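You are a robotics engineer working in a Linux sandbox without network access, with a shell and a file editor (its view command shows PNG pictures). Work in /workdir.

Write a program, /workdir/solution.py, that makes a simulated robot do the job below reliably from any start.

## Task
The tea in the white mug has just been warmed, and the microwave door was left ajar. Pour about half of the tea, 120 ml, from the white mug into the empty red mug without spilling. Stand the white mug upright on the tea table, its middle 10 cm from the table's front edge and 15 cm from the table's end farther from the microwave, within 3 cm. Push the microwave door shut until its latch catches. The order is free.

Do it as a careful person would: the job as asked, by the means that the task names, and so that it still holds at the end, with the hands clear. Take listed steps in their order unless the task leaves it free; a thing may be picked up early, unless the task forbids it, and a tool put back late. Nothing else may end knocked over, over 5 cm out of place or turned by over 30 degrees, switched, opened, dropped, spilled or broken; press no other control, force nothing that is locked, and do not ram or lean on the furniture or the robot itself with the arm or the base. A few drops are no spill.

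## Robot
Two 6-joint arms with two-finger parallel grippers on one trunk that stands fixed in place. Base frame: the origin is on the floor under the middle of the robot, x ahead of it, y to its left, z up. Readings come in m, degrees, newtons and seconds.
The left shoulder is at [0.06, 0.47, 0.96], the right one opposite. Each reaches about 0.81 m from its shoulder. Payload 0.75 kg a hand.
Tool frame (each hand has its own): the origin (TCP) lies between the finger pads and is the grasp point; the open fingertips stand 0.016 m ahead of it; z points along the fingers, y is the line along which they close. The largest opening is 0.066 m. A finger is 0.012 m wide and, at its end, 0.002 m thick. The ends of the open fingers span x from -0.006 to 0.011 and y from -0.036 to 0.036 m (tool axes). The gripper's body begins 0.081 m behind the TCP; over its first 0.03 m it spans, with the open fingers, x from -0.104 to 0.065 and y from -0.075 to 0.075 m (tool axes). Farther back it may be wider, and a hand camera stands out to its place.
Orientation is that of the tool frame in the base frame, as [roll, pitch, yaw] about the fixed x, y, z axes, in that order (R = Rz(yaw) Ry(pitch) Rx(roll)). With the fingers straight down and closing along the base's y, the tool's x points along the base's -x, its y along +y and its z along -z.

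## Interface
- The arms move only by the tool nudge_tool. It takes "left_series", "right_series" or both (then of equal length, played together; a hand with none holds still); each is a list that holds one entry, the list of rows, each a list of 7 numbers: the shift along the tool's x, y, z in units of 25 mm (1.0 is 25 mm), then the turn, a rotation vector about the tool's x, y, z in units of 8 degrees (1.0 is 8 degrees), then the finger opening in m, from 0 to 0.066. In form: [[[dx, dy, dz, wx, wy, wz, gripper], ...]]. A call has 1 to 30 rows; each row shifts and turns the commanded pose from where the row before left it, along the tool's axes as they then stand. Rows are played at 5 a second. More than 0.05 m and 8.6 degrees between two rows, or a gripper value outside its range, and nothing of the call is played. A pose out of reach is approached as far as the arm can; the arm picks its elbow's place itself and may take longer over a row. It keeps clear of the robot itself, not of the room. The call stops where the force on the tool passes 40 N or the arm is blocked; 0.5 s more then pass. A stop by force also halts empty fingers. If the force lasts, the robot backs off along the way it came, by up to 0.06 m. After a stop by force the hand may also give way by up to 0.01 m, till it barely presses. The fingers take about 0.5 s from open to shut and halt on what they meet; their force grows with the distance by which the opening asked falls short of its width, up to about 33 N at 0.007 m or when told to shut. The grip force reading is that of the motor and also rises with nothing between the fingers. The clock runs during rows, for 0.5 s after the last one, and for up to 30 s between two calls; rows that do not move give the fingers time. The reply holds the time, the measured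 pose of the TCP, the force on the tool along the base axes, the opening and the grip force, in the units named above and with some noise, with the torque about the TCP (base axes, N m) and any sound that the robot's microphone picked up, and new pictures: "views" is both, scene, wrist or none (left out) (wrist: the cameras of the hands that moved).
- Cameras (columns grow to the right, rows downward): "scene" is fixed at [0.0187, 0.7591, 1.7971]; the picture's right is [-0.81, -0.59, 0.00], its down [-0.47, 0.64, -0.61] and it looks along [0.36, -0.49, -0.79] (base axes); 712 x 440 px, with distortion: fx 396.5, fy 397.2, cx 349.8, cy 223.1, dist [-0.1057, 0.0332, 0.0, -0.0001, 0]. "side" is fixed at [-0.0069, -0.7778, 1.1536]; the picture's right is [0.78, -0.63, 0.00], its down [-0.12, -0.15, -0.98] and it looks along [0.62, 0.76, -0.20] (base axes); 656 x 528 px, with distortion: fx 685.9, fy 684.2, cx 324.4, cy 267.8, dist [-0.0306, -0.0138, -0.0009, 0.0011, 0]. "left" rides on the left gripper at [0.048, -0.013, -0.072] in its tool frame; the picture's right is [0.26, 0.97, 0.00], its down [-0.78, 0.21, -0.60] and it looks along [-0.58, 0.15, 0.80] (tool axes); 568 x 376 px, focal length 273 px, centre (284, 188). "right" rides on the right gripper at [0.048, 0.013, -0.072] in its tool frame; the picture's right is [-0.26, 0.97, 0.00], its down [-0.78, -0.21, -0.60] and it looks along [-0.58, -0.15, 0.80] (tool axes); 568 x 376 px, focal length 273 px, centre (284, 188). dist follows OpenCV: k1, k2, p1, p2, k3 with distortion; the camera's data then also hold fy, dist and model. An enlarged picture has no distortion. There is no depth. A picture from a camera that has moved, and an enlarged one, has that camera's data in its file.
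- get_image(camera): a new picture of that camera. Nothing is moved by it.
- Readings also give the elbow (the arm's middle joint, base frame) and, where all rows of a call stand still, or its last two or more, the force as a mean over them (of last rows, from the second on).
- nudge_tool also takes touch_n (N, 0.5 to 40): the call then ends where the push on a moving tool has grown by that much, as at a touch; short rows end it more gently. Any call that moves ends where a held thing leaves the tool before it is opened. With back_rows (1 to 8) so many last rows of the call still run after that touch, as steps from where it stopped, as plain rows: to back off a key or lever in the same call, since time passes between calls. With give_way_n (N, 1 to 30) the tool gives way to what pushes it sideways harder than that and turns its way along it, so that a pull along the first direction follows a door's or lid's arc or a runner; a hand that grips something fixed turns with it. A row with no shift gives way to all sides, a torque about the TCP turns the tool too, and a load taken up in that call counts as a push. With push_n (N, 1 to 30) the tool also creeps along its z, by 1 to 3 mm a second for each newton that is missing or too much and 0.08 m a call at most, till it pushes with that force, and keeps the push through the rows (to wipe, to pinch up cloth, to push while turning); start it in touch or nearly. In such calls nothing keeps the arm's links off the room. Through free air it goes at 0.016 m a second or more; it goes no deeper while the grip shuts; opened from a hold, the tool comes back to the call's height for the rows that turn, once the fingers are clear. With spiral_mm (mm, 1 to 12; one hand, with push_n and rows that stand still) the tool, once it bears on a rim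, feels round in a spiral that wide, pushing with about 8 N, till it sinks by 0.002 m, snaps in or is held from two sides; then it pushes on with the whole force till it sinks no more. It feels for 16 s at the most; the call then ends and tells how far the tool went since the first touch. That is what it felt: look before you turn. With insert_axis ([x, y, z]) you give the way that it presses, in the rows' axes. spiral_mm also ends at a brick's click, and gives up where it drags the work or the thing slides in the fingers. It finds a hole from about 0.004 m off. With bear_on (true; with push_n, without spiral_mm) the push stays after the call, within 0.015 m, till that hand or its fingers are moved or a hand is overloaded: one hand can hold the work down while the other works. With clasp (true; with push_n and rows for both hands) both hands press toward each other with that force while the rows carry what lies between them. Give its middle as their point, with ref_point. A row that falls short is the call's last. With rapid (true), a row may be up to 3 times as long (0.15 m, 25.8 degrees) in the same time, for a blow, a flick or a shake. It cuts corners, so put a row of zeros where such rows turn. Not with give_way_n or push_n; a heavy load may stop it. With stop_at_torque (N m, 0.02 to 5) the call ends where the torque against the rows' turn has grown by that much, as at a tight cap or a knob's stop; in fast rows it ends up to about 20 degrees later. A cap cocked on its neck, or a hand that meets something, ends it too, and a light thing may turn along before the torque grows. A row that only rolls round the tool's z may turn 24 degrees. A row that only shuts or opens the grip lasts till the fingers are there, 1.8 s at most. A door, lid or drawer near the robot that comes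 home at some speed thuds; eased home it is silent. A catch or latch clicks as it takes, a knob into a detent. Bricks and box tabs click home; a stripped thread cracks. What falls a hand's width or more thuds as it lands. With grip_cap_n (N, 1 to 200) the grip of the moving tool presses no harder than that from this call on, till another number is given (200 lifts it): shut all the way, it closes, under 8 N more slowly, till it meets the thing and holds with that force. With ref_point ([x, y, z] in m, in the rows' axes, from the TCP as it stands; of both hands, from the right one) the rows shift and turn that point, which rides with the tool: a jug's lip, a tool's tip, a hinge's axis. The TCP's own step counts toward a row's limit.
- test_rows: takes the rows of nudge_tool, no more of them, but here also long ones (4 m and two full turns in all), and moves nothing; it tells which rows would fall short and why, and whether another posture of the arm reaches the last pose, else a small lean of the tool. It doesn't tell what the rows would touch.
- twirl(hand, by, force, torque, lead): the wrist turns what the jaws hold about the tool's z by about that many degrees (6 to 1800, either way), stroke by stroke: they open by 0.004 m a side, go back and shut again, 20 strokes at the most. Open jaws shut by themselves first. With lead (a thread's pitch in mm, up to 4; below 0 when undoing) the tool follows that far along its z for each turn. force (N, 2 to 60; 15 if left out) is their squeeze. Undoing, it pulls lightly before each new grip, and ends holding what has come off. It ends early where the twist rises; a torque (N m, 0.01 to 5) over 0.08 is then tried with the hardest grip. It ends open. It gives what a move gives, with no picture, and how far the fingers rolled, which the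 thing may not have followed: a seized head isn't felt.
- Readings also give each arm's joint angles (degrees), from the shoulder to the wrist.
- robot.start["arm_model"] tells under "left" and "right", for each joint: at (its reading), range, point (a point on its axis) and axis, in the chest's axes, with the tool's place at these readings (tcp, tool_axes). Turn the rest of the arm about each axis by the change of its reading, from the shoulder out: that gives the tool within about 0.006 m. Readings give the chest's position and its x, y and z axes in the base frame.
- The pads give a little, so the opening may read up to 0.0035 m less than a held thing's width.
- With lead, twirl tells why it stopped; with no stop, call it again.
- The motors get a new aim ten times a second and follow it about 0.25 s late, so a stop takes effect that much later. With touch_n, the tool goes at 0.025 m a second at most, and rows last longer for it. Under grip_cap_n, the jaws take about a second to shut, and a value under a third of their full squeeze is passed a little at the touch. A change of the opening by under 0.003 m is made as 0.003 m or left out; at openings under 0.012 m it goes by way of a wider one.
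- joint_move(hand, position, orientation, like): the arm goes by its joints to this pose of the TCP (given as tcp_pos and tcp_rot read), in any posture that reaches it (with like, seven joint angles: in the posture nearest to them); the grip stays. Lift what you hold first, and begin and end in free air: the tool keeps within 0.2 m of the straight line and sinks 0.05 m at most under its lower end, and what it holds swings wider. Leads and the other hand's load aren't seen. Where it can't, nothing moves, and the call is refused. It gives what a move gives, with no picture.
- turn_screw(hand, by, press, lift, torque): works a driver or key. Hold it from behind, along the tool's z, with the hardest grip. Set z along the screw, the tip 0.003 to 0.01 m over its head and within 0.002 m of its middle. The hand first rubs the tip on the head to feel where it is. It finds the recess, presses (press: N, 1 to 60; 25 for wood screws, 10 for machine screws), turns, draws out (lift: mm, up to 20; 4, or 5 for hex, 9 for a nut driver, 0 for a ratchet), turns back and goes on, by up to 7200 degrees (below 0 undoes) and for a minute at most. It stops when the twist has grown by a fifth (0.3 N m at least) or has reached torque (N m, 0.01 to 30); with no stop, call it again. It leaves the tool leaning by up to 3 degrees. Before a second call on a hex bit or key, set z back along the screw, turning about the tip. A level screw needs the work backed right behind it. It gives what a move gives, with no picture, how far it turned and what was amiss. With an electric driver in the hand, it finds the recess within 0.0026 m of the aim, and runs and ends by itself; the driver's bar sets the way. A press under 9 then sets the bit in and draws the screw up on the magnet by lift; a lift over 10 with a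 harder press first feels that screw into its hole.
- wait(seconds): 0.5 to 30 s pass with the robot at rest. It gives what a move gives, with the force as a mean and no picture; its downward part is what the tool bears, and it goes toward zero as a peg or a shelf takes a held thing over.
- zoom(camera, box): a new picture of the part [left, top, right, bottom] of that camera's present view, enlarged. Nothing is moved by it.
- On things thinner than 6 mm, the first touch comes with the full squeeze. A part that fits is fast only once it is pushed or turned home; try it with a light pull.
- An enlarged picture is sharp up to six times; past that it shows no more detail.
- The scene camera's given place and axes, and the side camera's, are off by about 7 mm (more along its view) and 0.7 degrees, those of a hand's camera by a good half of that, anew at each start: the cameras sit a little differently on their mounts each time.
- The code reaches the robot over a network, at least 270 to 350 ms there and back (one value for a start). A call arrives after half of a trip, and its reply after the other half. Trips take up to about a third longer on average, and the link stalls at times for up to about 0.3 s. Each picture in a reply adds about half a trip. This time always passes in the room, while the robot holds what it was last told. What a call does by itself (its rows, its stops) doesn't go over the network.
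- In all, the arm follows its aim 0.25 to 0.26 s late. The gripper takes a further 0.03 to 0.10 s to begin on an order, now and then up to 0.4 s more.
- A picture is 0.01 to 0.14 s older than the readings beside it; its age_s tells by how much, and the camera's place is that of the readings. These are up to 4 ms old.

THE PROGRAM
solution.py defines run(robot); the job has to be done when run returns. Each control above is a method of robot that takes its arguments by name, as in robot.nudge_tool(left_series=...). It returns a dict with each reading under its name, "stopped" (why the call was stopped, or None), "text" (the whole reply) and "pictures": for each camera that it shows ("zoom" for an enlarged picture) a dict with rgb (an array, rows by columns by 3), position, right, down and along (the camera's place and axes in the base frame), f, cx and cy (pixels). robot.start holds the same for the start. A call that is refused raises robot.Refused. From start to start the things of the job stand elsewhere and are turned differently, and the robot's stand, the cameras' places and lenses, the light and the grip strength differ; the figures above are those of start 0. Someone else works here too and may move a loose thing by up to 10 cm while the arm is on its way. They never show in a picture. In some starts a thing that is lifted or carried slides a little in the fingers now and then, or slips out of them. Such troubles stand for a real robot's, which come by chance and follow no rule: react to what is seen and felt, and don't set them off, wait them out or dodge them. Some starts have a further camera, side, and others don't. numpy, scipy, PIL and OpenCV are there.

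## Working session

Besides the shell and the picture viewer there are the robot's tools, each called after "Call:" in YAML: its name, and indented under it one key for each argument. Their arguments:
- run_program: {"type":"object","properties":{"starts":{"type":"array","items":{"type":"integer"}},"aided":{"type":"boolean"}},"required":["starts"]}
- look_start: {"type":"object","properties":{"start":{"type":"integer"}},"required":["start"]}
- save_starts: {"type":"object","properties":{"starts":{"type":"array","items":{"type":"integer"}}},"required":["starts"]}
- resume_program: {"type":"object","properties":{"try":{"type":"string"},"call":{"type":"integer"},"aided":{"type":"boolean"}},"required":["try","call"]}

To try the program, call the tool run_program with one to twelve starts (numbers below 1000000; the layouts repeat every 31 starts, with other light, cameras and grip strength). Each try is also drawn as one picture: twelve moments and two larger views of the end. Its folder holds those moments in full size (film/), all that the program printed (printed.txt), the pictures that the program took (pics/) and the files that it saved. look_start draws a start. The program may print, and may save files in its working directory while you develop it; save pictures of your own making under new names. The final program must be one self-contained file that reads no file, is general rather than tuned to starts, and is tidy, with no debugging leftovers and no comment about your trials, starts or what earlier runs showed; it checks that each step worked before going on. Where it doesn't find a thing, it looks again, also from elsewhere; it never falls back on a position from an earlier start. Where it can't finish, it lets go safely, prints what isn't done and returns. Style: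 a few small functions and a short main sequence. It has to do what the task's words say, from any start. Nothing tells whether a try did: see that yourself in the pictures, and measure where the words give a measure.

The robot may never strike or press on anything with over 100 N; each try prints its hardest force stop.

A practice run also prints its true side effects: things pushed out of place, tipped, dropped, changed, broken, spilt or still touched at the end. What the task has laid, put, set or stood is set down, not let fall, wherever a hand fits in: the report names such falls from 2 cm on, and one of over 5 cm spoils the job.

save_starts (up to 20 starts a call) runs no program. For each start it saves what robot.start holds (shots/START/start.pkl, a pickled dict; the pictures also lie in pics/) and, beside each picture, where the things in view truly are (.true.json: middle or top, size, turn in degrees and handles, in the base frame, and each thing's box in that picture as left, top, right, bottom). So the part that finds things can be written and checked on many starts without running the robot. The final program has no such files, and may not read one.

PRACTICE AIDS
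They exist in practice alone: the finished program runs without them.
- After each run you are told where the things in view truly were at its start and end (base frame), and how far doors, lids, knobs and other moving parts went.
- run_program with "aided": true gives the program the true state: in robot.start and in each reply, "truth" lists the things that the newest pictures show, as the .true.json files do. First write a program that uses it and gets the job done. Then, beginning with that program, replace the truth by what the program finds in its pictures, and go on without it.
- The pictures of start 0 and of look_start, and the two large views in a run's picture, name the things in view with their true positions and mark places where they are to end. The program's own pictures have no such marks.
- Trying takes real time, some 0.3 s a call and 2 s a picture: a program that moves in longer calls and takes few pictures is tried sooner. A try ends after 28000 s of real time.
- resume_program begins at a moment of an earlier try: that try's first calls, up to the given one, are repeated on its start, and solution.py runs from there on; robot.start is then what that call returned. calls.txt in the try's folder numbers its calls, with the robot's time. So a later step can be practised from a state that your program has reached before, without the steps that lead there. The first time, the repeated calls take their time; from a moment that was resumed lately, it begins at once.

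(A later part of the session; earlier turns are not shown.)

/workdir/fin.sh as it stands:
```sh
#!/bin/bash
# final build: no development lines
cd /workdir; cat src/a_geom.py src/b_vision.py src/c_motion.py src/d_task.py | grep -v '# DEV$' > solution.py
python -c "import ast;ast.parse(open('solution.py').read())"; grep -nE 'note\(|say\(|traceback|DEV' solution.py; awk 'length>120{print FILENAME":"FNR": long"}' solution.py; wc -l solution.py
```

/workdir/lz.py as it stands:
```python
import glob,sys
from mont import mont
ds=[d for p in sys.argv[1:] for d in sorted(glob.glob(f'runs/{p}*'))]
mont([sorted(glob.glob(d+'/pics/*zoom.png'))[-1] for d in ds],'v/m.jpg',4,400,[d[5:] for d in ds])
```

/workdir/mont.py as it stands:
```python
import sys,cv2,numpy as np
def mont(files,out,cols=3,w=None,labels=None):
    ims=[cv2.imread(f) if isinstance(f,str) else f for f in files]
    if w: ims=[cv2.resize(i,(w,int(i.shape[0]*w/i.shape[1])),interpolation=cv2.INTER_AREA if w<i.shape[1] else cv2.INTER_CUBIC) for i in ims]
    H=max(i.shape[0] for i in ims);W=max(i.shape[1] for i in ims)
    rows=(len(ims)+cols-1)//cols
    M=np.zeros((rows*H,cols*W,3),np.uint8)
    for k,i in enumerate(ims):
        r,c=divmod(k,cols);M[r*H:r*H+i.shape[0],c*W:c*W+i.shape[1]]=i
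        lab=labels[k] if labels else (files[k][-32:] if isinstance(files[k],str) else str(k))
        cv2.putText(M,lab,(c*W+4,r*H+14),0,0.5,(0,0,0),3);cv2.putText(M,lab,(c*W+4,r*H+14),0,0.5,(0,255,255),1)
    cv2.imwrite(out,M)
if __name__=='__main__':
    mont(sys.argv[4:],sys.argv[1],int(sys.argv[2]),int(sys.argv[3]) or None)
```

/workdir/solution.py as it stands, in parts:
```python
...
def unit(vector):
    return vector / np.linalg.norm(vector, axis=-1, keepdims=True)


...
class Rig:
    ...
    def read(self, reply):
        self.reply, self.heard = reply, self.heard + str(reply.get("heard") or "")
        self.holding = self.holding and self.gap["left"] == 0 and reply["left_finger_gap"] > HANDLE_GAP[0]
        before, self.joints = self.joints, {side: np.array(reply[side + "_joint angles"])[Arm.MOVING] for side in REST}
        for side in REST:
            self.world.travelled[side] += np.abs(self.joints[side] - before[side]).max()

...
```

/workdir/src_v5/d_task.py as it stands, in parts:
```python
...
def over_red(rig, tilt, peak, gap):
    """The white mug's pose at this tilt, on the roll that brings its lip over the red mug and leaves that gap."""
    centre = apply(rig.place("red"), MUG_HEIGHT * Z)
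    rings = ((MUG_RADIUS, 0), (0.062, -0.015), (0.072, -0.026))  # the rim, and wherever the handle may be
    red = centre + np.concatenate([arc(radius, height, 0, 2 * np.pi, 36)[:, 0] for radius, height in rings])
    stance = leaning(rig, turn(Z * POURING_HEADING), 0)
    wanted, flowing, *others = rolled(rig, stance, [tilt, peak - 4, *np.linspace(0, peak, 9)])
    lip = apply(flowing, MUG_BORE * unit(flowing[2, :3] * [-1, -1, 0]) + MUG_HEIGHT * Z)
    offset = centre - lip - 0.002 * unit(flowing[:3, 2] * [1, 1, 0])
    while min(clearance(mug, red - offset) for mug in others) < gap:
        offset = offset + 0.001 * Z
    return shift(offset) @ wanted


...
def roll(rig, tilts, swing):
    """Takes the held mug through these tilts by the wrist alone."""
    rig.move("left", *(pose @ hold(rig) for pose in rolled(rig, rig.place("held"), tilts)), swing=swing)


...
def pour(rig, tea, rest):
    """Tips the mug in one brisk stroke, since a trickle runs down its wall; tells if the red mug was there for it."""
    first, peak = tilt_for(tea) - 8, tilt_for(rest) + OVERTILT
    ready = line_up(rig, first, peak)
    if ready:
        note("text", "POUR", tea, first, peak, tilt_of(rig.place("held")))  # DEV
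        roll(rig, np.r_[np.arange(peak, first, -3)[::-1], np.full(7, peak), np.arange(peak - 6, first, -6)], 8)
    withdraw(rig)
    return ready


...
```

Call:
resume_program:
  try: "045_start2010"
  call: 52

```text
start 2010: the program ran to its end; ended at 114 s after 11 calls; force stops 0; side effects: mug is still touched; picture: runs/049_start2010/film.png
truly, at the start (base frame, m): mug middle [0.524, 0.22, 0.827], turned -180.0 degrees; mug middle [0.557, 0.061, 0.827], turned -76.0 degrees; tea table top [0.56, 0.0, 0.78], turned 90.0 degrees; microwave door middle [0.602, -0.079, 0.916], turned to 20.0 degrees (shut 0.0, open 100.0); teaspoon middle [0.51, -0.124, 0.787], turned -90.0 degrees; microwave power dial middle [0.631, -0.303, 0.967], turned to 180.0 degrees (shut 0.0, open 180.0)
truly, at the end (base frame, m): mug middle [0.535, 0.321, 0.957], turned -167.0 degrees; mug middle [0.557, 0.061, 0.827], turned -76.0 degrees; tea table top [0.56, 0.0, 0.78], turned 90.0 degrees; microwave door middle [0.658, -0.084, 0.916], turned to -0.0 degrees (shut 0.0, open 100.0); kettle switch middle [0.713, 0.243, 0.818], turned to 0.0 degrees (shut 0.0, open 14.0); mug middle [0.8, -0.082, 1.087], turned 90.0 degrees; microwave power dial middle [0.631, -0.303, 0.967], turned to 180.0 degrees (shut 0.0, open 180.0); kettle lid middle [0.81, 0.295, 0.995], turned to -0.0 degrees (shut 0.0, open 82.0); kettle middle [0.81, 0.267, 0.894], turned -90.0 degrees; teaspoon middle [0.51, -0.124, 0.787], turned -90.0 degrees; kettle base middle [0.81, 0.298, 0.791], turned -90.0 degrees; microwave timer dial middle [0.631, -0.303, 0.874], turned to 0.0 degrees (shut 0.0, open 300.0); microwave turntable middle [0.794, -0.092, 0.828], turned to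 0.0 degrees (shut 0.0, open 90.0)
truly, parts that move: microwave door turns from 0 (shut) to 100 (open) degrees: 20 at the start, -0 to 20 on the way, -0 at the end; microwave power dial turns from 0 (shut) to 180 (open) degrees: 180 at the start, 180 to 180 on the way, 180 at the end; kettle switch turns from 0 (shut) to 14 (open) degrees: 0 at the start, 0 to 0 on the way, 0 at the end; kettle lid turns from 0 (shut) to 82 (open) degrees: -0 at the start, -0 to -0 on the way, -0 at the end; microwave timer dial turns from 0 (shut) to 300 (open) degrees: 0 at the start, 0 to 0 on the way, 0 at the end; microwave turntable turns from 0 (shut) to 90 (open) degrees: 0 at the start, 0 to 0 on the way, 0 at the end
RED 204.1932246586451 125.55161411771175
```

Call:
resume_program:
  try: "045_start2010"
  call: 52

```text
start 2010: the program ran to its end; ended at 115 s after 11 calls; force stops 0; side effects: mug is still touched; picture: runs/050_start2010/film.png
truly, at the start (base frame, m): mug middle [0.524, 0.22, 0.827], turned -180.0 degrees; mug middle [0.557, 0.061, 0.827], turned -76.0 degrees; tea table top [0.56, 0.0, 0.78], turned 90.0 degrees; microwave door middle [0.602, -0.079, 0.916], turned to 20.0 degrees (shut 0.0, open 100.0); teaspoon middle [0.51, -0.124, 0.787], turned -90.0 degrees; microwave power dial middle [0.631, -0.303, 0.967], turned to 180.0 degrees (shut 0.0, open 180.0)
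truly, at the end (base frame, m): mug middle [0.533, 0.323, 0.954], turned -165.0 degrees; mug middle [0.557, 0.061, 0.827], turned -76.0 degrees; tea table top [0.56, 0.0, 0.78], turned 90.0 degrees; microwave door middle [0.658, -0.084, 0.916], turned to -0.0 degrees (shut 0.0, open 100.0); kettle switch middle [0.713, 0.243, 0.818], turned to 0.0 degrees (shut 0.0, open 14.0); mug middle [0.8, -0.082, 1.087], turned 90.0 degrees; microwave power dial middle [0.631, -0.303, 0.967], turned to 180.0 degrees (shut 0.0, open 180.0); kettle lid middle [0.81, 0.295, 0.995], turned to -0.0 degrees (shut 0.0, open 82.0); kettle middle [0.81, 0.267, 0.894], turned -90.0 degrees; teaspoon middle [0.51, -0.124, 0.787], turned -90.0 degrees; kettle base middle [0.81, 0.298, 0.791], turned -90.0 degrees; microwave timer dial middle [0.631, -0.303, 0.874], turned to 0.0 degrees (shut 0.0, open 300.0); microwave turntable middle [0.794, -0.092, 0.828], turned to 0.0 degrees (shut 0.0, open 90.0)
truly, parts that move: microwave door turns from 0 (shut) to 100 (open) degrees: 20 at the start, -0 to 20 on the way, -0 at the end; microwave power dial turns from 0 (shut) to 180 (open) degrees: 180 at the start, 180 to 180 on the way, 180 at the end; kettle switch turns from 0 (shut) to 14 (open) degrees: 0 at the start, 0 to 0 on the way, 0 at the end; kettle lid turns from 0 (shut) to 82 (open) degrees: -0 at the start, -0 to -0 on the way, -0 at the end; microwave timer dial turns from 0 (shut) to 300 (open) degrees: 0 at the start, 0 to 0 on the way, 0 at the end; microwave turntable turns from 0 (shut) to 90 (open) degrees: 0 at the start, 0 to 0 on the way, 0 at the end
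RED 201.02540208079895 125.55161411771175
```

Call:
resume_program:
  try: "045_start2010"
  call: 52

```text
start 2010: the program ran to its end; ended at 114 s after 11 calls; force stops 0; side effects: mug is still touched; picture: runs/051_start2010/film.png
truly, at the start (base frame, m): mug middle [0.524, 0.22, 0.827], turned -180.0 degrees; mug middle [0.557, 0.061, 0.827], turned -76.0 degrees; tea table top [0.56, 0.0, 0.78], turned 90.0 degrees; microwave door middle [0.602, -0.079, 0.916], turned to 20.0 degrees (shut 0.0, open 100.0); teaspoon middle [0.51, -0.124, 0.787], turned -90.0 degrees; microwave power dial middle [0.631, -0.303, 0.967], turned to 180.0 degrees (shut 0.0, open 180.0)
truly, at the end (base frame, m): mug middle [0.534, 0.322, 0.956], turned -166.0 degrees; mug middle [0.557, 0.061, 0.827], turned -76.0 degrees; tea table top [0.56, 0.0, 0.78], turned 90.0 degrees; microwave door middle [0.658, -0.084, 0.916], turned to -0.0 degrees (shut 0.0, open 100.0); kettle switch middle [0.713, 0.243, 0.818], turned to 0.0 degrees (shut 0.0, open 14.0); mug middle [0.8, -0.082, 1.087], turned 90.0 degrees; microwave power dial middle [0.631, -0.303, 0.967], turned to 180.0 degrees (shut 0.0, open 180.0); kettle lid middle [0.81, 0.295, 0.995], turned to -0.0 degrees (shut 0.0, open 82.0); kettle middle [0.81, 0.267, 0.894], turned -90.0 degrees; teaspoon middle [0.51, -0.124, 0.787], turned -90.0 degrees; kettle base middle [0.81, 0.298, 0.791], turned -90.0 degrees; microwave timer dial middle [0.631, -0.303, 0.874], turned to 0.0 degrees (shut 0.0, open 300.0); microwave turntable middle [0.794, -0.092, 0.828], turned to 0.0 degrees (shut 0.0, open 90.0)
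truly, parts that move: microwave door turns from 0 (shut) to 100 (open) degrees: 20 at the start, -0 to 20 on the way, -0 at the end; microwave power dial turns from 0 (shut) to 180 (open) degrees: 180 at the start, 180 to 180 on the way, 180 at the end; kettle switch turns from 0 (shut) to 14 (open) degrees: 0 at the start, 0 to 0 on the way, 0 at the end; kettle lid turns from 0 (shut) to 82 (open) degrees: -0 at the start, -0 to -0 on the way, -0 at the end; microwave timer dial turns from 0 (shut) to 300 (open) degrees: 0 at the start, 0 to 0 on the way, 0 at the end; microwave turntable turns from 0 (shut) to 90 (open) degrees: 0 at the start, 0 to 0 on the way, 0 at the end
RED 205.18524134125934 119.84472256690667
```

```bash
cd /workdir && python lz.py 048 049 050 051
```

```text
(no output)
```

View /workdir/v/m.jpg

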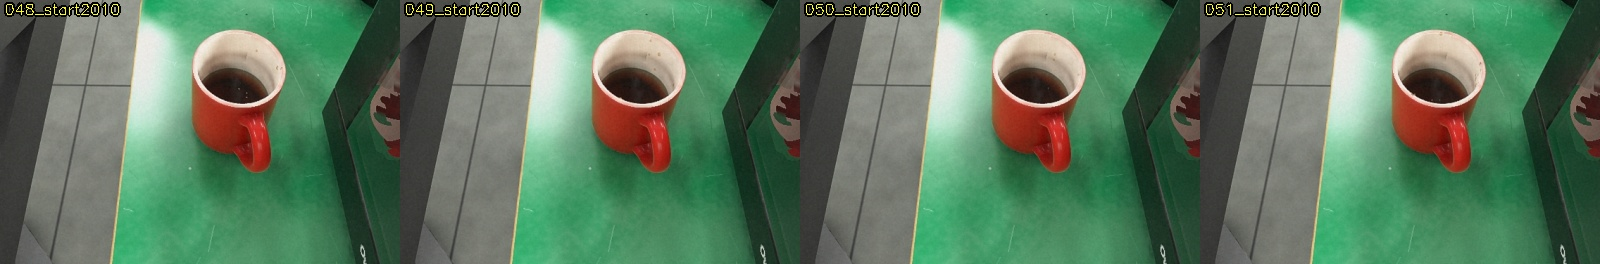

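```bash
cd /workdir && python - <<'E'
p='src/d_task.py'
s=open(p).read()
def rep(a,b):
    global s
    assert s.count(a)==1,a
    s=s.replace(a,b)
rep("offset = centre - lip - 0.002 * unit(","offset = centre - lip - 0.005 * unit(")
rep('''    """Tips the mug in one brisk stroke, since a trickle runs down its wall; tells if the red mug was there for it."""
''','''    """Tips the mug in one stroke until `rest` is left in it; tells if the red mug was there for it.

    The flow is started briskly, since a trickle runs down the mug's wall, and then kept too gentle to overshoot.
    """
''')
rep('''        roll(rig, np.r_[np.arange(peak, first, -3)[::-1], np.full(7, peak), np.arange(peak - 6, first, -6)], 8)
''','''        brisk, gentle = first + np.array([5, 11, 17]), np.arange(peak, first + 18, -2.7)[::-1]
        roll(rig, np.r_[brisk, gentle, np.full(7, peak), np.arange(peak - 6, first, -6)], 8)
''')
open(p,'w').write(s)
E
./fin.sh; diff final_v1.py solution.py; cp solution.py final_v2.py; cp -r src src_v6
```

```text
1094 solution.py
909c909
<     offset = centre - lip - 0.002 * unit(flowing[:3, 2] * [1, 1, 0])
---
>     offset = centre - lip - 0.005 * unit(flowing[:3, 2] * [1, 1, 0])
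959c959,962
<     """Tips the mug in one brisk stroke, since a trickle runs down its wall; tells if the red mug was there for it."""
---
>     """Tips the mug in one stroke until `rest` is left in it; tells if the red mug was there for it.
> 
>     The flow is started briskly, since a trickle runs down the mug's wall, and then kept too gentle to overshoot.
>     """
963c966,967
<         roll(rig, np.r_[np.arange(peak, first, -3)[::-1], np.full(7, peak), np.arange(peak - 6, first, -6)], 8)
---
>         brisk, gentle = first + np.array([5, 11, 17]), np.arange(peak, first + 18, -2.7)[::-1]
>         roll(rig, np.r_[brisk, gentle, np.full(7, peak), np.arange(peak - 6, first, -6)], 8)
```

Call:
run_program:
  starts: [3005,3006,3007,3008,3009,3010,3011,3012,3013,3014,3015,3016]
  aided: false

```text
start 3005: the program ran to its end; ended at 159 s after 86 calls; force stops 0; side effects: none; picture: runs/052_start3005/film.png
truly, at the start (base frame, m): mug middle [0.546, 0.218, 0.827], turned 180.0 degrees; mug middle [0.53, 0.05, 0.827], turned 15.0 degrees; tea table top [0.56, 0.05, 0.78], turned 90.0 degrees; microwave door middle [0.602, -0.029, 0.916], turned to 20.0 degrees (shut 0.0, open 100.0); teaspoon middle [0.51, -0.159, 0.787], turned -90.0 degrees; microwave power dial middle [0.63, -0.253, 0.967], turned to 180.0 degrees (shut 0.0, open 180.0); microwave timer dial middle [0.63, -0.253, 0.874], turned to 0.0 degrees (shut 0.0, open 300.0)
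truly, at the end (base frame, m): mug middle [0.545, 0.342, 0.827], turned -176.0 degrees; mug middle [0.53, 0.05, 0.827], turned 15.0 degrees; tea table top [0.56, 0.05, 0.78], turned 90.0 degrees; microwave door middle [0.658, -0.034, 0.916], turned to -0.0 degrees (shut 0.0, open 100.0); microwave power dial middle [0.63, -0.253, 0.967], turned to 180.0 degrees (shut 0.0, open 180.0); microwave timer dial middle [0.63, -0.253, 0.874], turned to 0.0 degrees (shut 0.0, open 300.0); mug middle [0.8, -0.032, 1.087], turned 90.0 degrees; teaspoon middle [0.51, -0.159, 0.787], turned -90.0 degrees; sponge middle [0.611, -0.324, 0.796]; kettle switch middle [0.713, 0.293, 0.818], turned to 0.0 degrees (shut 0.0, open 14.0); microwave turntable middle [0.793, -0.042, 0.828], turned to 0.0 degrees (shut 0.0, open 90.0); kettle lid middle [0.811, 0.345, 0.995], turned to -0.0 degrees (shut 0.0, open 82.0)
truly, parts that move: microwave door turns from 0 (shut) to 100 (open) degrees: 20 at the start, -0 to 20 on the way, -0 at the end; microwave power dial turns from 0 (shut) to 180 (open) degrees: 180 at the start, 180 to 180 on the way, 180 at the end; microwave timer dial turns from 0 (shut) to 300 (open) degrees: 0 at the start, 0 to 0 on the way, 0 at the end; kettle lid turns from 0 (shut) to 82 (open) degrees: -0 at the start, -0 to -0 on the way, -0 at the end; kettle switch turns from 0 (shut) to 14 (open) degrees: 0 at the start, 0 to 0 on the way, 0 at the end; microwave turntable turns from 0 (shut) to 90 (open) degrees: 0 at the start, 0 to 0 on the way, 0 at the end

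start 3006: the program ran to its end; ended at 151 s after 83 calls; force stops 0; side effects: none; picture: runs/052_start3006/film.png
truly, at the start (base frame, m): mug middle [0.523, 0.248, 0.827], turned 180.0 degrees; mug middle [0.496, 0.007, 0.827], turned -60.0 degrees; tea table top [0.56, 0.05, 0.78], turned 90.0 degrees; microwave door middle [0.602, -0.029, 0.916], turned to 20.0 degrees (shut 0.0, open 100.0); teaspoon middle [0.51, -0.177, 0.787], turned -90.0 degrees; microwave power dial middle [0.63, -0.253, 0.967], turned to 180.0 degrees (shut 0.0, open 180.0); microwave timer dial middle [0.63, -0.253, 0.874], turned to 0.0 degrees (shut 0.0, open 300.0)
truly, at the end (base frame, m): mug middle [0.541, 0.337, 0.827], turned 171.0 degrees; mug middle [0.496, 0.007, 0.827], turned -60.0 degrees; tea table top [0.56, 0.05, 0.78], turned 90.0 degrees; microwave door middle [0.658, -0.034, 0.916], turned to -0.0 degrees (shut 0.0, open 100.0); microwave power dial middle [0.63, -0.253, 0.967], turned to 180.0 degrees (shut 0.0, open 180.0); microwave timer dial middle [0.63, -0.253, 0.874], turned to 0.0 degrees (shut 0.0, open 300.0); teaspoon middle [0.51, -0.177, 0.787], turned -90.0 degrees; mug middle [0.8, -0.032, 1.087], turned 90.0 degrees; sponge middle [0.611, -0.324, 0.796]; kettle switch middle [0.713, 0.293, 0.818], turned to 0.0 degrees (shut 0.0, open 14.0)
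truly, parts that move: microwave door turns from 0 (shut) to 100 (open) degrees: 20 at the start, -0 to 20 on the way, -0 at the end; microwave power dial turns from 0 (shut) to 180 (open) degrees: 180 at the start, 180 to 180 on the way, 180 at the end; microwave timer dial turns from 0 (shut) to 300 (open) degrees: 0 at the start, 0 to 0 on the way, 0 at the end; kettle lid turns from 0 (shut) to 82 (open) degrees: -0 at the start, -0 to -0 on the way, -0 at the end; kettle switch turns from 0 (shut) to 14 (open) degrees: 0 at the start, 0 to 0 on the way, 0 at the end; microwave turntable turns from 0 (shut) to 90 (open) degrees: 0 at the start, 0 to 0 on the way, 0 at the end

start 3007: the program ran to its end; ended at 145 s after 75 calls; force stops 0; side effects: none; picture: runs/052_start3007/film.png
truly, at the start (base frame, m): mug middle [0.539, 0.204, 0.827], turned 180.0 degrees; mug middle [0.503, 0.048, 0.827], turned -36.0 degrees; tea table top [0.56, 0.05, 0.78], turned 90.0 degrees; microwave door middle [0.602, -0.029, 0.916], turned to 20.0 degrees (shut 0.0, open 100.0); teaspoon middle [0.51, -0.125, 0.787], turned -90.0 degrees; microwave power dial middle [0.63, -0.253, 0.967], turned to 180.0 degrees (shut 0.0, open 180.0); microwave timer dial middle [0.63, -0.253, 0.874], turned to 0.0 degrees (shut 0.0, open 300.0)
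truly, at the end (base frame, m): mug middle [0.549, 0.333, 0.827], turned -177.0 degrees; mug middle [0.503, 0.048, 0.827], turned -36.0 degrees; tea table top [0.56, 0.05, 0.78], turned 90.0 degrees; microwave door middle [0.658, -0.034, 0.916], turned to -0.0 degrees (shut 0.0, open 100.0); microwave power dial middle [0.63, -0.253, 0.967], turned to 180.0 degrees (shut 0.0, open 180.0); teaspoon middle [0.51, -0.125, 0.787], turned -90.0 degrees; microwave timer dial middle [0.63, -0.253, 0.874], turned to 0.0 degrees (shut 0.0, open 300.0); mug middle [0.8, -0.032, 1.087], turned 90.0 degrees; kettle switch middle [0.713, 0.293, 0.818], turned to 0.0 degrees (shut 0.0, open 14.0); sponge middle [0.611, -0.324, 0.796]
truly, parts that move: microwave door turns from 0 (shut) to 100 (open) degrees: 20 at the start, -0 to 20 on the way, -0 at the end; microwave power dial turns from 0 (shut) to 180 (open) degrees: 180 at the start, 180 to 180 on the way, 180 at the end; microwave timer dial turns from 0 (shut) to 300 (open) degrees: 0 at the start, 0 to 0 on the way, 0 at the end; kettle lid turns from 0 (shut) to 82 (open) degrees: -0 at the start, -0 to -0 on the way, -0 at the end; kettle switch turns from 0 (shut) to 14 (open) degrees: 0 at the start, 0 to 0 on the way, 0 at the end; microwave turntable turns from 0 (shut) to 90 (open) degrees: 0 at the start, 0 to 0 on the way, 0 at the end

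start 3008: the program ran to its end; ended at 157 s after 79 calls; force stops 0; side effects: none; picture: runs/052_start3008/film.png
truly, at the start (base frame, m): mug middle [0.498, 0.325, 0.827], turned -180.0 degrees; mug middle [0.555, 0.089, 0.827], turned -75.0 degrees; tea table top [0.56, 0.05, 0.78], turned 90.0 degrees; microwave door middle [0.602, -0.029, 0.916], turned to 20.0 degrees (shut 0.0, open 100.0); teaspoon middle [0.51, -0.099, 0.787], turned -90.0 degrees; microwave power dial middle [0.631, -0.253, 0.967], turned to 180.0 degrees (shut 0.0, open 180.0); microwave timer dial middle [0.631, -0.253, 0.874], turned to 0.0 degrees (shut 0.0, open 300.0)
truly, at the end (base frame, m): mug middle [0.543, 0.35, 0.827], turned 173.0 degrees; mug middle [0.555, 0.089, 0.827], turned -75.0 degrees; tea table top [0.56, 0.05, 0.78], turned 90.0 degrees; microwave door middle [0.658, -0.034, 0.916], turned to -0.0 degrees (shut 0.0, open 100.0); microwave power dial middle [0.631, -0.253, 0.967], turned to 180.0 degrees (shut 0.0, open 180.0); mug middle [0.8, -0.032, 1.087], turned 90.0 degrees; teaspoon middle [0.51, -0.099, 0.787], turned -90.0 degrees; microwave timer dial middle [0.631, -0.253, 0.874], turned to 0.0 degrees (shut 0.0, open 300.0); microwave turntable middle [0.794, -0.042, 0.828], turned to 0.0 degrees (shut 0.0, open 90.0); kettle switch middle [0.713, 0.293, 0.818], turned to 0.0 degrees (shut 0.0, open 14.0); sponge middle [0.611, -0.324, 0.796]; kettle lid middle [0.81, 0.345, 0.995], turned to -0.0 degrees (shut 0.0, open 82.0)
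truly, parts that move: microwave door turns from 0 (shut) to 100 (open) degrees: 20 at the start, -0 to 20 on the way, -0 at the end; microwave power dial turns from 0 (shut) to 180 (open) degrees: 180 at the start, 180 to 180 on the way, 180 at the end; microwave timer dial turns from 0 (shut) to 300 (open) degrees: 0 at the start, 0 to 0 on the way, 0 at the end; kettle lid turns from 0 (shut) to 82 (open) degrees: -0 at the start, -0 to -0 on the way, -0 at the end; kettle switch turns from 0 (shut) to 14 (open) degrees: 0 at the start, 0 to 0 on the way, 0 at the end; microwave turntable turns from 0 (shut) to 90 (open) degrees: 0 at the start, 0 to 0 on the way, 0 at the end

start 3009: the program ran to its end; ended at 145 s after 78 calls; force stops 0; side effects: none; picture: runs/052_start3009/film.png
truly, at the start (base frame, m): mug middle [0.52, 0.268, 0.827], turned -180.0 degrees; mug middle [0.558, 0.093, 0.827], turned 46.0 degrees; tea table top [0.56, 0.0, 0.78], turned 90.0 degrees; microwave door middle [0.602, -0.079, 0.916], turned to 20.0 degrees (shut 0.0, open 100.0); teaspoon middle [0.51, -0.156, 0.787], turned -90.0 degrees; microwave power dial middle [0.631, -0.303, 0.967], turned to 180.0 degrees (shut 0.0, open 180.0)
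truly, at the end (base frame, m): mug middle [0.542, 0.304, 0.827], turned 165.0 degrees; mug middle [0.558, 0.093, 0.827], turned 46.0 degrees; tea table top [0.56, 0.0, 0.78], turned 90.0 degrees; microwave door middle [0.658, -0.084, 0.916], turned to -0.0 degrees (shut 0.0, open 100.0); mug middle [0.8, -0.082, 1.087], turned 90.0 degrees; microwave power dial middle [0.631, -0.303, 0.967], turned to 180.0 degrees (shut 0.0, open 180.0); teaspoon middle [0.51, -0.156, 0.787], turned -90.0 degrees; microwave timer dial middle [0.631, -0.303, 0.874], turned to 0.0 degrees (shut 0.0, open 300.0); microwave turntable middle [0.794, -0.092, 0.828], turned to 0.0 degrees (shut 0.0, open 90.0); kettle switch middle [0.713, 0.243, 0.818], turned to 0.0 degrees (shut 0.0, open 14.0)
truly, parts that move: microwave door turns from 0 (shut) to 100 (open) degrees: 20 at the start, 0 to 20 on the way, -0 at the end; microwave power dial turns from 0 (shut) to 180 (open) degrees: 180 at the start, 180 to 180 on the way, 180 at the end; kettle lid turns from 0 (shut) to 82 (open) degrees: -0 at the start, -0 to -0 on the way, -0 at the end; kettle switch turns from 0 (shut) to 14 (open) degrees: 0 at the start, 0 to 0 on the way, 0 at the end; microwave timer dial turns from 0 (shut) to 300 (open) degrees: 0 at the start, 0 to 0 on the way, 0 at the end; microwave turntable turns from 0 (shut) to 90 (open) degrees: 0 at the start, 0 to 0 on the way, 0 at the end

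start 3010: the program ran to its end; ended at 165 s after 93 calls; force stops 0; side effects: none; picture: runs/052_start3010/film.png
truly, at the start (base frame, m): mug middle [0.526, 0.192, 0.827], turned 180.0 degrees; mug middle [0.504, 0.025, 0.827], turned -14.0 degrees; tea table top [0.56, 0.05, 0.78], turned 90.0 degrees; microwave door middle [0.602, -0.029, 0.916], turned to 20.0 degrees (shut 0.0, open 100.0); teaspoon middle [0.51, -0.186, 0.787], turned -90.0 degrees; microwave power dial middle [0.63, -0.253, 0.967], turned to 180.0 degrees (shut 0.0, open 180.0); microwave timer dial middle [0.63, -0.253, 0.874], turned to 0.0 degrees (shut 0.0, open 300.0)
truly, at the end (base frame, m): mug middle [0.545, 0.339, 0.827], turned -176.0 degrees; mug middle [0.504, 0.025, 0.827], turned -14.0 degrees; tea table top [0.56, 0.05, 0.78], turned 90.0 degrees; microwave door middle [0.658, -0.034, 0.916], turned to -0.0 degrees (shut 0.0, open 100.0); microwave power dial middle [0.63, -0.253, 0.967], turned to 180.0 degrees (shut 0.0, open 180.0); microwave timer dial middle [0.63, -0.253, 0.874], turned to 0.0 degrees (shut 0.0, open 300.0); teaspoon middle [0.51, -0.186, 0.787], turned -90.0 degrees; mug middle [0.8, -0.032, 1.087], turned 90.0 degrees; sponge middle [0.611, -0.324, 0.796]; kettle switch middle [0.713, 0.293, 0.818], turned to 0.0 degrees (shut 0.0, open 14.0)
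truly, parts that move: microwave door turns from 0 (shut) to 100 (open) degrees: 20 at the start, -0 to 20 on the way, -0 at the end; microwave power dial turns from 0 (shut) to 180 (open) degrees: 180 at the start, 180 to 180 on the way, 180 at the end; microwave timer dial turns from 0 (shut) to 300 (open) degrees: 0 at the start, 0 to 0 on the way, 0 at the end; kettle lid turns from 0 (shut) to 82 (open) degrees: -0 at the start, -0 to -0 on the way, -0 at the end; kettle switch turns from 0 (shut) to 14 (open) degrees: 0 at the start, 0 to 0 on the way, 0 at the end; microwave turntable turns from 0 (shut) to 90 (open) degrees: 0 at the start, 0 to 0 on the way, 0 at the end

start 3011: the program ran to its end; ended at 153 s after 84 calls; force stops 0; side effects: none; picture: runs/052_start3011/film.png
truly, at the start (base frame, m): mug middle [0.501, 0.23, 0.827], turned 180.0 degrees; mug middle [0.516, 0.06, 0.827], turned -21.0 degrees; tea table top [0.56, 0.05, 0.78], turned 90.0 degrees; microwave door middle [0.602, -0.029, 0.916], turned to 20.0 degrees (shut 0.0, open 100.0); teaspoon middle [0.51, -0.119, 0.787], turned -90.0 degrees; microwave power dial middle [0.63, -0.253, 0.967], turned to 180.0 degrees (shut 0.0, open 180.0); microwave timer dial middle [0.63, -0.253, 0.874], turned to 0.0 degrees (shut 0.0, open 300.0)
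truly, at the end (base frame, m): mug middle [0.548, 0.335, 0.827], turned -178.0 degrees; mug middle [0.516, 0.06, 0.827], turned -21.0 degrees; tea table top [0.56, 0.05, 0.78], turned 90.0 degrees; microwave door middle [0.658, -0.034, 0.916], turned to -0.0 degrees (shut 0.0, open 100.0); microwave power dial middle [0.63, -0.253, 0.967], turned to 180.0 degrees (shut 0.0, open 180.0); teaspoon middle [0.51, -0.119, 0.787], turned -90.0 degrees; microwave timer dial middle [0.63, -0.253, 0.874], turned to 0.0 degrees (shut 0.0, open 300.0); mug middle [0.8, -0.032, 1.087], turned 90.0 degrees; kettle switch middle [0.713, 0.293, 0.818], turned to 0.0 degrees (shut 0.0, open 14.0); sponge middle [0.611, -0.324, 0.796]
truly, parts that move: microwave door turns from 0 (shut) to 100 (open) degrees: 20 at the start, -0 to 20 on the way, -0 at the end; microwave power dial turns from 0 (shut) to 180 (open) degrees: 180 at the start, 180 to 180 on the way, 180 at the end; microwave timer dial turns from 0 (shut) to 300 (open) degrees: 0 at the start, 0 to 0 on the way, 0 at the end; kettle lid turns from 0 (shut) to 82 (open) degrees: -0 at the start, -0 to -0 on the way, -0 at the end; kettle switch turns from 0 (shut) to 14 (open) degrees: 0 at the start, 0 to 0 on the way, 0 at the end; microwave turntable turns from 0 (shut) to 90 (open) degrees: 0 at the start, 0 to 0 on the way, 0 at the end

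start 3012: the program ran to its end; ended at 175 s after 88 calls; force stops 0; side effects: none; picture: runs/052_start3012/film.png
truly, at the start (base frame, m): mug middle [0.547, 0.023, 0.827], turned 180.0 degrees; mug middle [0.495, -0.114, 0.827], turned -173.0 degrees; microwave door middle [0.602, -0.129, 0.916], turned to 20.0 degrees (shut 0.0, open 100.0); teaspoon middle [0.51, -0.289, 0.787], turned -90.0 degrees; microwave power dial middle [0.63, -0.353, 0.967], turned to 180.0 degrees (shut 0.0, open 180.0); microwave timer dial middle [0.63, -0.353, 0.874], turned to 0.0 degrees (shut 0.0, open 300.0)
truly, at the end (base frame, m): mug middle [0.544, 0.243, 0.827], turned 177.0 degrees; mug middle [0.495, -0.114, 0.827], turned -173.0 degrees; tea table top [0.56, -0.05, 0.78], turned 90.0 degrees; microwave door middle [0.658, -0.134, 0.916], turned to -0.0 degrees (shut 0.0, open 100.0); microwave power dial middle [0.63, -0.353, 0.967], turned to 180.0 degrees (shut 0.0, open 180.0); microwave timer dial middle [0.63, -0.353, 0.874], turned to 0.0 degrees (shut 0.0, open 300.0); teaspoon middle [0.51, -0.289, 0.787], turned -90.0 degrees; mug middle [0.8, -0.132, 1.087], turned 90.0 degrees; sponge middle [0.611, -0.424, 0.796]; kettle switch middle [0.713, 0.193, 0.818], turned to 0.0 degrees (shut 0.0, open 14.0)
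truly, parts that move: microwave door turns from 0 (shut) to 100 (open) degrees: 20 at the start, -0 to 20 on the way, -0 at the end; microwave power dial turns from 0 (shut) to 180 (open) degrees: 180 at the start, 180 to 180 on the way, 180 at the end; microwave timer dial turns from 0 (shut) to 300 (open) degrees: 0 at the start, 0 to 0 on the way, 0 at the end; kettle lid turns from 0 (shut) to 82 (open) degrees: -0 at the start, -0 to -0 on the way, -0 at the end; kettle switch turns from 0 (shut) to 14 (open) degrees: 0 at the start, 0 to 0 on the way, 0 at the end; microwave turntable turns from 0 (shut) to 90 (open) degrees: 0 at the start, 0 to 0 on the way, 0 at the end

start 3013: the program ran to its end; ended at 159 s after 85 calls; force stops 0; side effects: none; picture: runs/052_start3013/film.png
truly, at the start (base frame, m): mug middle [0.547, 0.238, 0.827], turned -180.0 degrees; mug middle [0.569, 0.119, 0.827], turned -97.0 degrees; tea table top [0.56, 0.05, 0.78], turned 90.0 degrees; microwave door middle [0.602, -0.029, 0.916], turned to 20.0 degrees (shut 0.0, open 100.0); teaspoon middle [0.51, -0.168, 0.787], turned -90.0 degrees; microwave power dial middle [0.631, -0.253, 0.967], turned to 180.0 degrees (shut 0.0, open 180.0); microwave timer dial middle [0.631, -0.253, 0.874], turned to 0.0 degrees (shut 0.0, open 300.0)
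truly, at the end (base frame, m): mug middle [0.545, 0.347, 0.827], turned -176.0 degrees; mug middle [0.569, 0.119, 0.827], turned -97.0 degrees; tea table top [0.56, 0.05, 0.78], turned 90.0 degrees; microwave door middle [0.658, -0.034, 0.916], turned to -0.0 degrees (shut 0.0, open 100.0); mug middle [0.8, -0.032, 1.087], turned 90.0 degrees; microwave power dial middle [0.631, -0.253, 0.967], turned to 180.0 degrees (shut 0.0, open 180.0); microwave timer dial middle [0.631, -0.253, 0.874], turned to 0.0 degrees (shut 0.0, open 300.0); teaspoon middle [0.51, -0.168, 0.787], turned -90.0 degrees; microwave turntable middle [0.794, -0.042, 0.828], turned to 0.0 degrees (shut 0.0, open 90.0); kettle switch middle [0.713, 0.293, 0.818], turned to 0.0 degrees (shut 0.0, open 14.0)
truly, parts that move: microwave door turns from 0 (shut) to 100 (open) degrees: 20 at the start, -0 to 20 on the way, -0 at the end; microwave power dial turns from 0 (shut) to 180 (open) degrees: 180 at the start, 180 to 180 on the way, 180 at the end; microwave timer dial turns from 0 (shut) to 300 (open) degrees: 0 at the start, 0 to 0 on the way, 0 at the end; kettle lid turns from 0 (shut) to 82 (open) degrees: -0 at the start, -0 to -0 on the way, -0 at the end; kettle switch turns from 0 (shut) to 14 (open) degrees: 0 at the start, 0 to 0 on the way, 0 at the end; microwave turntable turns from 0 (shut) to 90 (open) degrees: 0 at the start, 0 to 0 on the way, 0 at the end

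start 3014: the program ran to its end; ended at 173 s after 94 calls; force stops 0; side effects: none; picture: runs/052_start3014/film.png
truly, at the start (base frame, m): mug middle [0.534, 0.212, 0.827], turned 180.0 degrees; mug middle [0.513, -0.05, 0.827], turned -23.0 degrees; tea table top [0.56, -0.05, 0.78], turned 90.0 degrees; microwave door middle [0.602, -0.129, 0.916], turned to 20.0 degrees (shut 0.0, open 100.0); teaspoon middle [0.51, -0.2, 0.787], turned -90.0 degrees
truly, at the end (base frame, m): mug middle [0.545, 0.24, 0.827], turned 177.0 degrees; mug middle [0.513, -0.05, 0.827], turned -23.0 degrees; tea table top [0.56, -0.05, 0.78], turned 90.0 degrees; microwave door middle [0.658, -0.134, 0.916], turned to -0.0 degrees (shut 0.0, open 100.0); microwave power dial middle [0.63, -0.353, 0.967], turned to 180.0 degrees (shut 0.0, open 180.0); teaspoon middle [0.51, -0.2, 0.787], turned -90.0 degrees; microwave timer dial middle [0.63, -0.353, 0.874], turned to 0.0 degrees (shut 0.0, open 300.0); mug middle [0.8, -0.132, 1.087], turned 90.0 degrees; kettle switch middle [0.713, 0.193, 0.818], turned to 0.0 degrees (shut 0.0, open 14.0); sponge middle [0.611, -0.424, 0.796]
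truly, parts that move: microwave door turns from 0 (shut) to 100 (open) degrees: 20 at the start, -0 to 20 on the way, -0 at the end; kettle lid turns from 0 (shut) to 82 (open) degrees: -0 at the start, -0 to -0 on the way, -0 at the end; kettle switch turns from 0 (shut) to 14 (open) degrees: 0 at the start, 0 to 0 on the way, 0 at the end; microwave power dial turns from 0 (shut) to 180 (open) degrees: 180 at the start, 180 to 180 on the way, 180 at the end; microwave timer dial turns from 0 (shut) to 300 (open) degrees: 0 at the start, 0 to 0 on the way, 0 at the end; microwave turntable turns from 0 (shut) to 90 (open) degrees: 0 at the start, 0 to 0 on the way, 0 at the end

start 3015: the program ran to its end; ended at 147 s after 77 calls; force stops 0; side effects: none; picture: runs/052_start3015/film.png
truly, at the start (base frame, m): mug middle [0.532, 0.165, 0.827], turned 180.0 degrees; mug middle [0.525, 0.058, 0.827], turned -168.0 degrees; tea table top [0.56, 0.05, 0.78], turned 90.0 degrees; microwave door middle [0.602, -0.029, 0.916], turned to 20.0 degrees (shut 0.0, open 100.0); teaspoon middle [0.51, -0.14, 0.787], turned -90.0 degrees; microwave power dial middle [0.63, -0.253, 0.967], turned to 180.0 degrees (shut 0.0, open 180.0)
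truly, at the end (base frame, m): mug middle [0.54, 0.351, 0.827], turned 172.0 degrees; mug middle [0.525, 0.058, 0.827], turned -168.0 degrees; tea table top [0.56, 0.05, 0.78], turned 90.0 degrees; microwave door middle [0.658, -0.034, 0.916], turned to -0.0 degrees (shut 0.0, open 100.0); microwave power dial middle [0.63, -0.253, 0.967], turned to 180.0 degrees (shut 0.0, open 180.0); mug middle [0.8, -0.032, 1.087], turned 90.0 degrees; microwave timer dial middle [0.63, -0.253, 0.874], turned to 0.0 degrees (shut 0.0, open 300.0); teaspoon middle [0.51, -0.14, 0.787], turned -90.0 degrees; microwave turntable middle [0.793, -0.042, 0.828], turned to 0.0 degrees (shut 0.0, open 90.0); sponge middle [0.611, -0.324, 0.796]; kettle switch middle [0.713, 0.293, 0.818], turned to 0.0 degrees (shut 0.0, open 14.0)
truly, parts that move: microwave door turns from 0 (shut) to 100 (open) degrees: 20 at the start, -0 to 20 on the way, -0 at the end; microwave power dial turns from 0 (shut) to 180 (open) degrees: 180 at the start, 180 to 180 on the way, 180 at the end; kettle lid turns from 0 (shut) to 82 (open) degrees: -0 at the start, -0 to -0 on the way, -0 at the end; kettle switch turns from 0 (shut) to 14 (open) degrees: 0 at the start, 0 to 0 on the way, 0 at the end; microwave timer dial turns from 0 (shut) to 300 (open) degrees: 0 at the start, 0 to 0 on the way, 0 at the end; microwave turntable turns from 0 (shut) to 90 (open) degrees: 0 at the start, 0 to 0 on the way, 0 at the end

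start 3016: the program ran to its end; ended at 170 s after 86 calls; force stops 0; side effects: none; picture: runs/052_start3016/film.png
truly, at the start (base frame, m): mug middle [0.548, 0.394, 0.827], turned 180.0 degrees; mug middle [0.565, 0.145, 0.827], turned -153.0 degrees; tea table top [0.61, 0.05, 0.78], turned 90.0 degrees; microwave door middle [0.652, -0.029, 0.916], turned to 20.0 degrees (shut 0.0, open 100.0); teaspoon middle [0.602, -0.03, 0.787], turned -90.0 degrees
truly, at the end (base frame, m): mug middle [0.6, 0.347, 0.827], turned 179.0 degrees; mug middle [0.565, 0.145, 0.827], turned -153.0 degrees; tea table top [0.61, 0.05, 0.78], turned 90.0 degrees; microwave door middle [0.708, -0.034, 0.916], turned to -0.0 degrees (shut 0.0, open 100.0); mug middle [0.85, -0.032, 1.087], turned 90.0 degrees; microwave power dial middle [0.68, -0.253, 0.967], turned to 180.0 degrees (shut 0.0, open 180.0); teaspoon middle [0.602, -0.03, 0.787], turned -90.0 degrees; microwave timer dial middle [0.68, -0.253, 0.874], turned to 0.0 degrees (shut 0.0, open 300.0); microwave turntable middle [0.843, -0.042, 0.828], turned to 0.0 degrees (shut 0.0, open 90.0); kettle switch middle [0.763, 0.293, 0.818], turned to 0.0 degrees (shut 0.0, open 14.0)
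truly, parts that move: microwave door turns from 0 (shut) to 100 (open) degrees: 20 at the start, -0 to 20 on the way, -0 at the end; kettle switch turns from 0 (shut) to 14 (open) degrees: 0 at the start, 0 to 0 on the way, 0 at the end; kettle lid turns from 0 (shut) to 82 (open) degrees: -0 at the start, -0 to -0 on the way, -0 at the end; microwave power dial turns from 0 (shut) to 180 (open) degrees: 180 at the start, 180 to 180 on the way, 180 at the end; microwave timer dial turns from 0 (shut) to 300 (open) degrees: 0 at the start, 0 to 0 on the way, 0 at the end; microwave turntable turns from 0 (shut) to 90 (open) degrees: 0 at the start, 0 to 0 on the way, 0 at the end
```

```bash
cd /workdir && cat runs/052*/printed.txt; python lev.py 052 | tr '\n' ' '; python - <<'E'
import numpy as np,glob,cv2
from mont import mont
end={3005:(.545,.342,.55,.35),3006:(.541,.337,.55,.35),3007:(.549,.333,.55,.35),3008:(.543,.35,.55,.35),3009:(.542,.304,.55,.3),3010:(.545,.339,.55,.35),3011:(.548,.335,.55,.35),3012:(.544,.243,.55,.25),3013:(.545,.347,.55,.35),3014:(.545,.24,.55,.25),3015:(.54,.351,.55,.35),3016:(.6,.347,.6,.35)}
print({k:round(1000*np.hypot(v[0]-v[2],v[1]-v[3])) for k,v in end.items()})
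ims=[];l=[]
for d in sorted(glob.glob('runs/052*')):
    im=cv2.imread(d+'/film.png')[600:,640:]; ims.append(im[95:400,200:460]); l.append(d[-4:])
mont(ims,'v/m.jpg',6,330,l)
E
cmp solution.py final_v2.py && cmp solution.py runs/052_start3005/solution.py && echo same
```

```text
052_start3005 [('085', 123)] 052_start3006 [('078', 117)] 052_start3007 [('072', 121)] 052_start3008 [('077', 119)] 052_start3009 [('074', 117)] 052_start3010 [('091', 124)] 052_start3011 [('080', 116)] 052_start3012 [('087', 117)] 052_start3013 [('083', 127)] 052_start3014 [('093', 113)] 052_start3015 [('072', 123)] 052_start3016 [('086', 111)] {3005: 9, 3006: 16, 3007: 17, 3008: 7, 3009: 9, 3010: 12, 3011: 15, 3012: 9, 3013: 6, 3014: 11, 3015: 10, 3016: 3}
same
```

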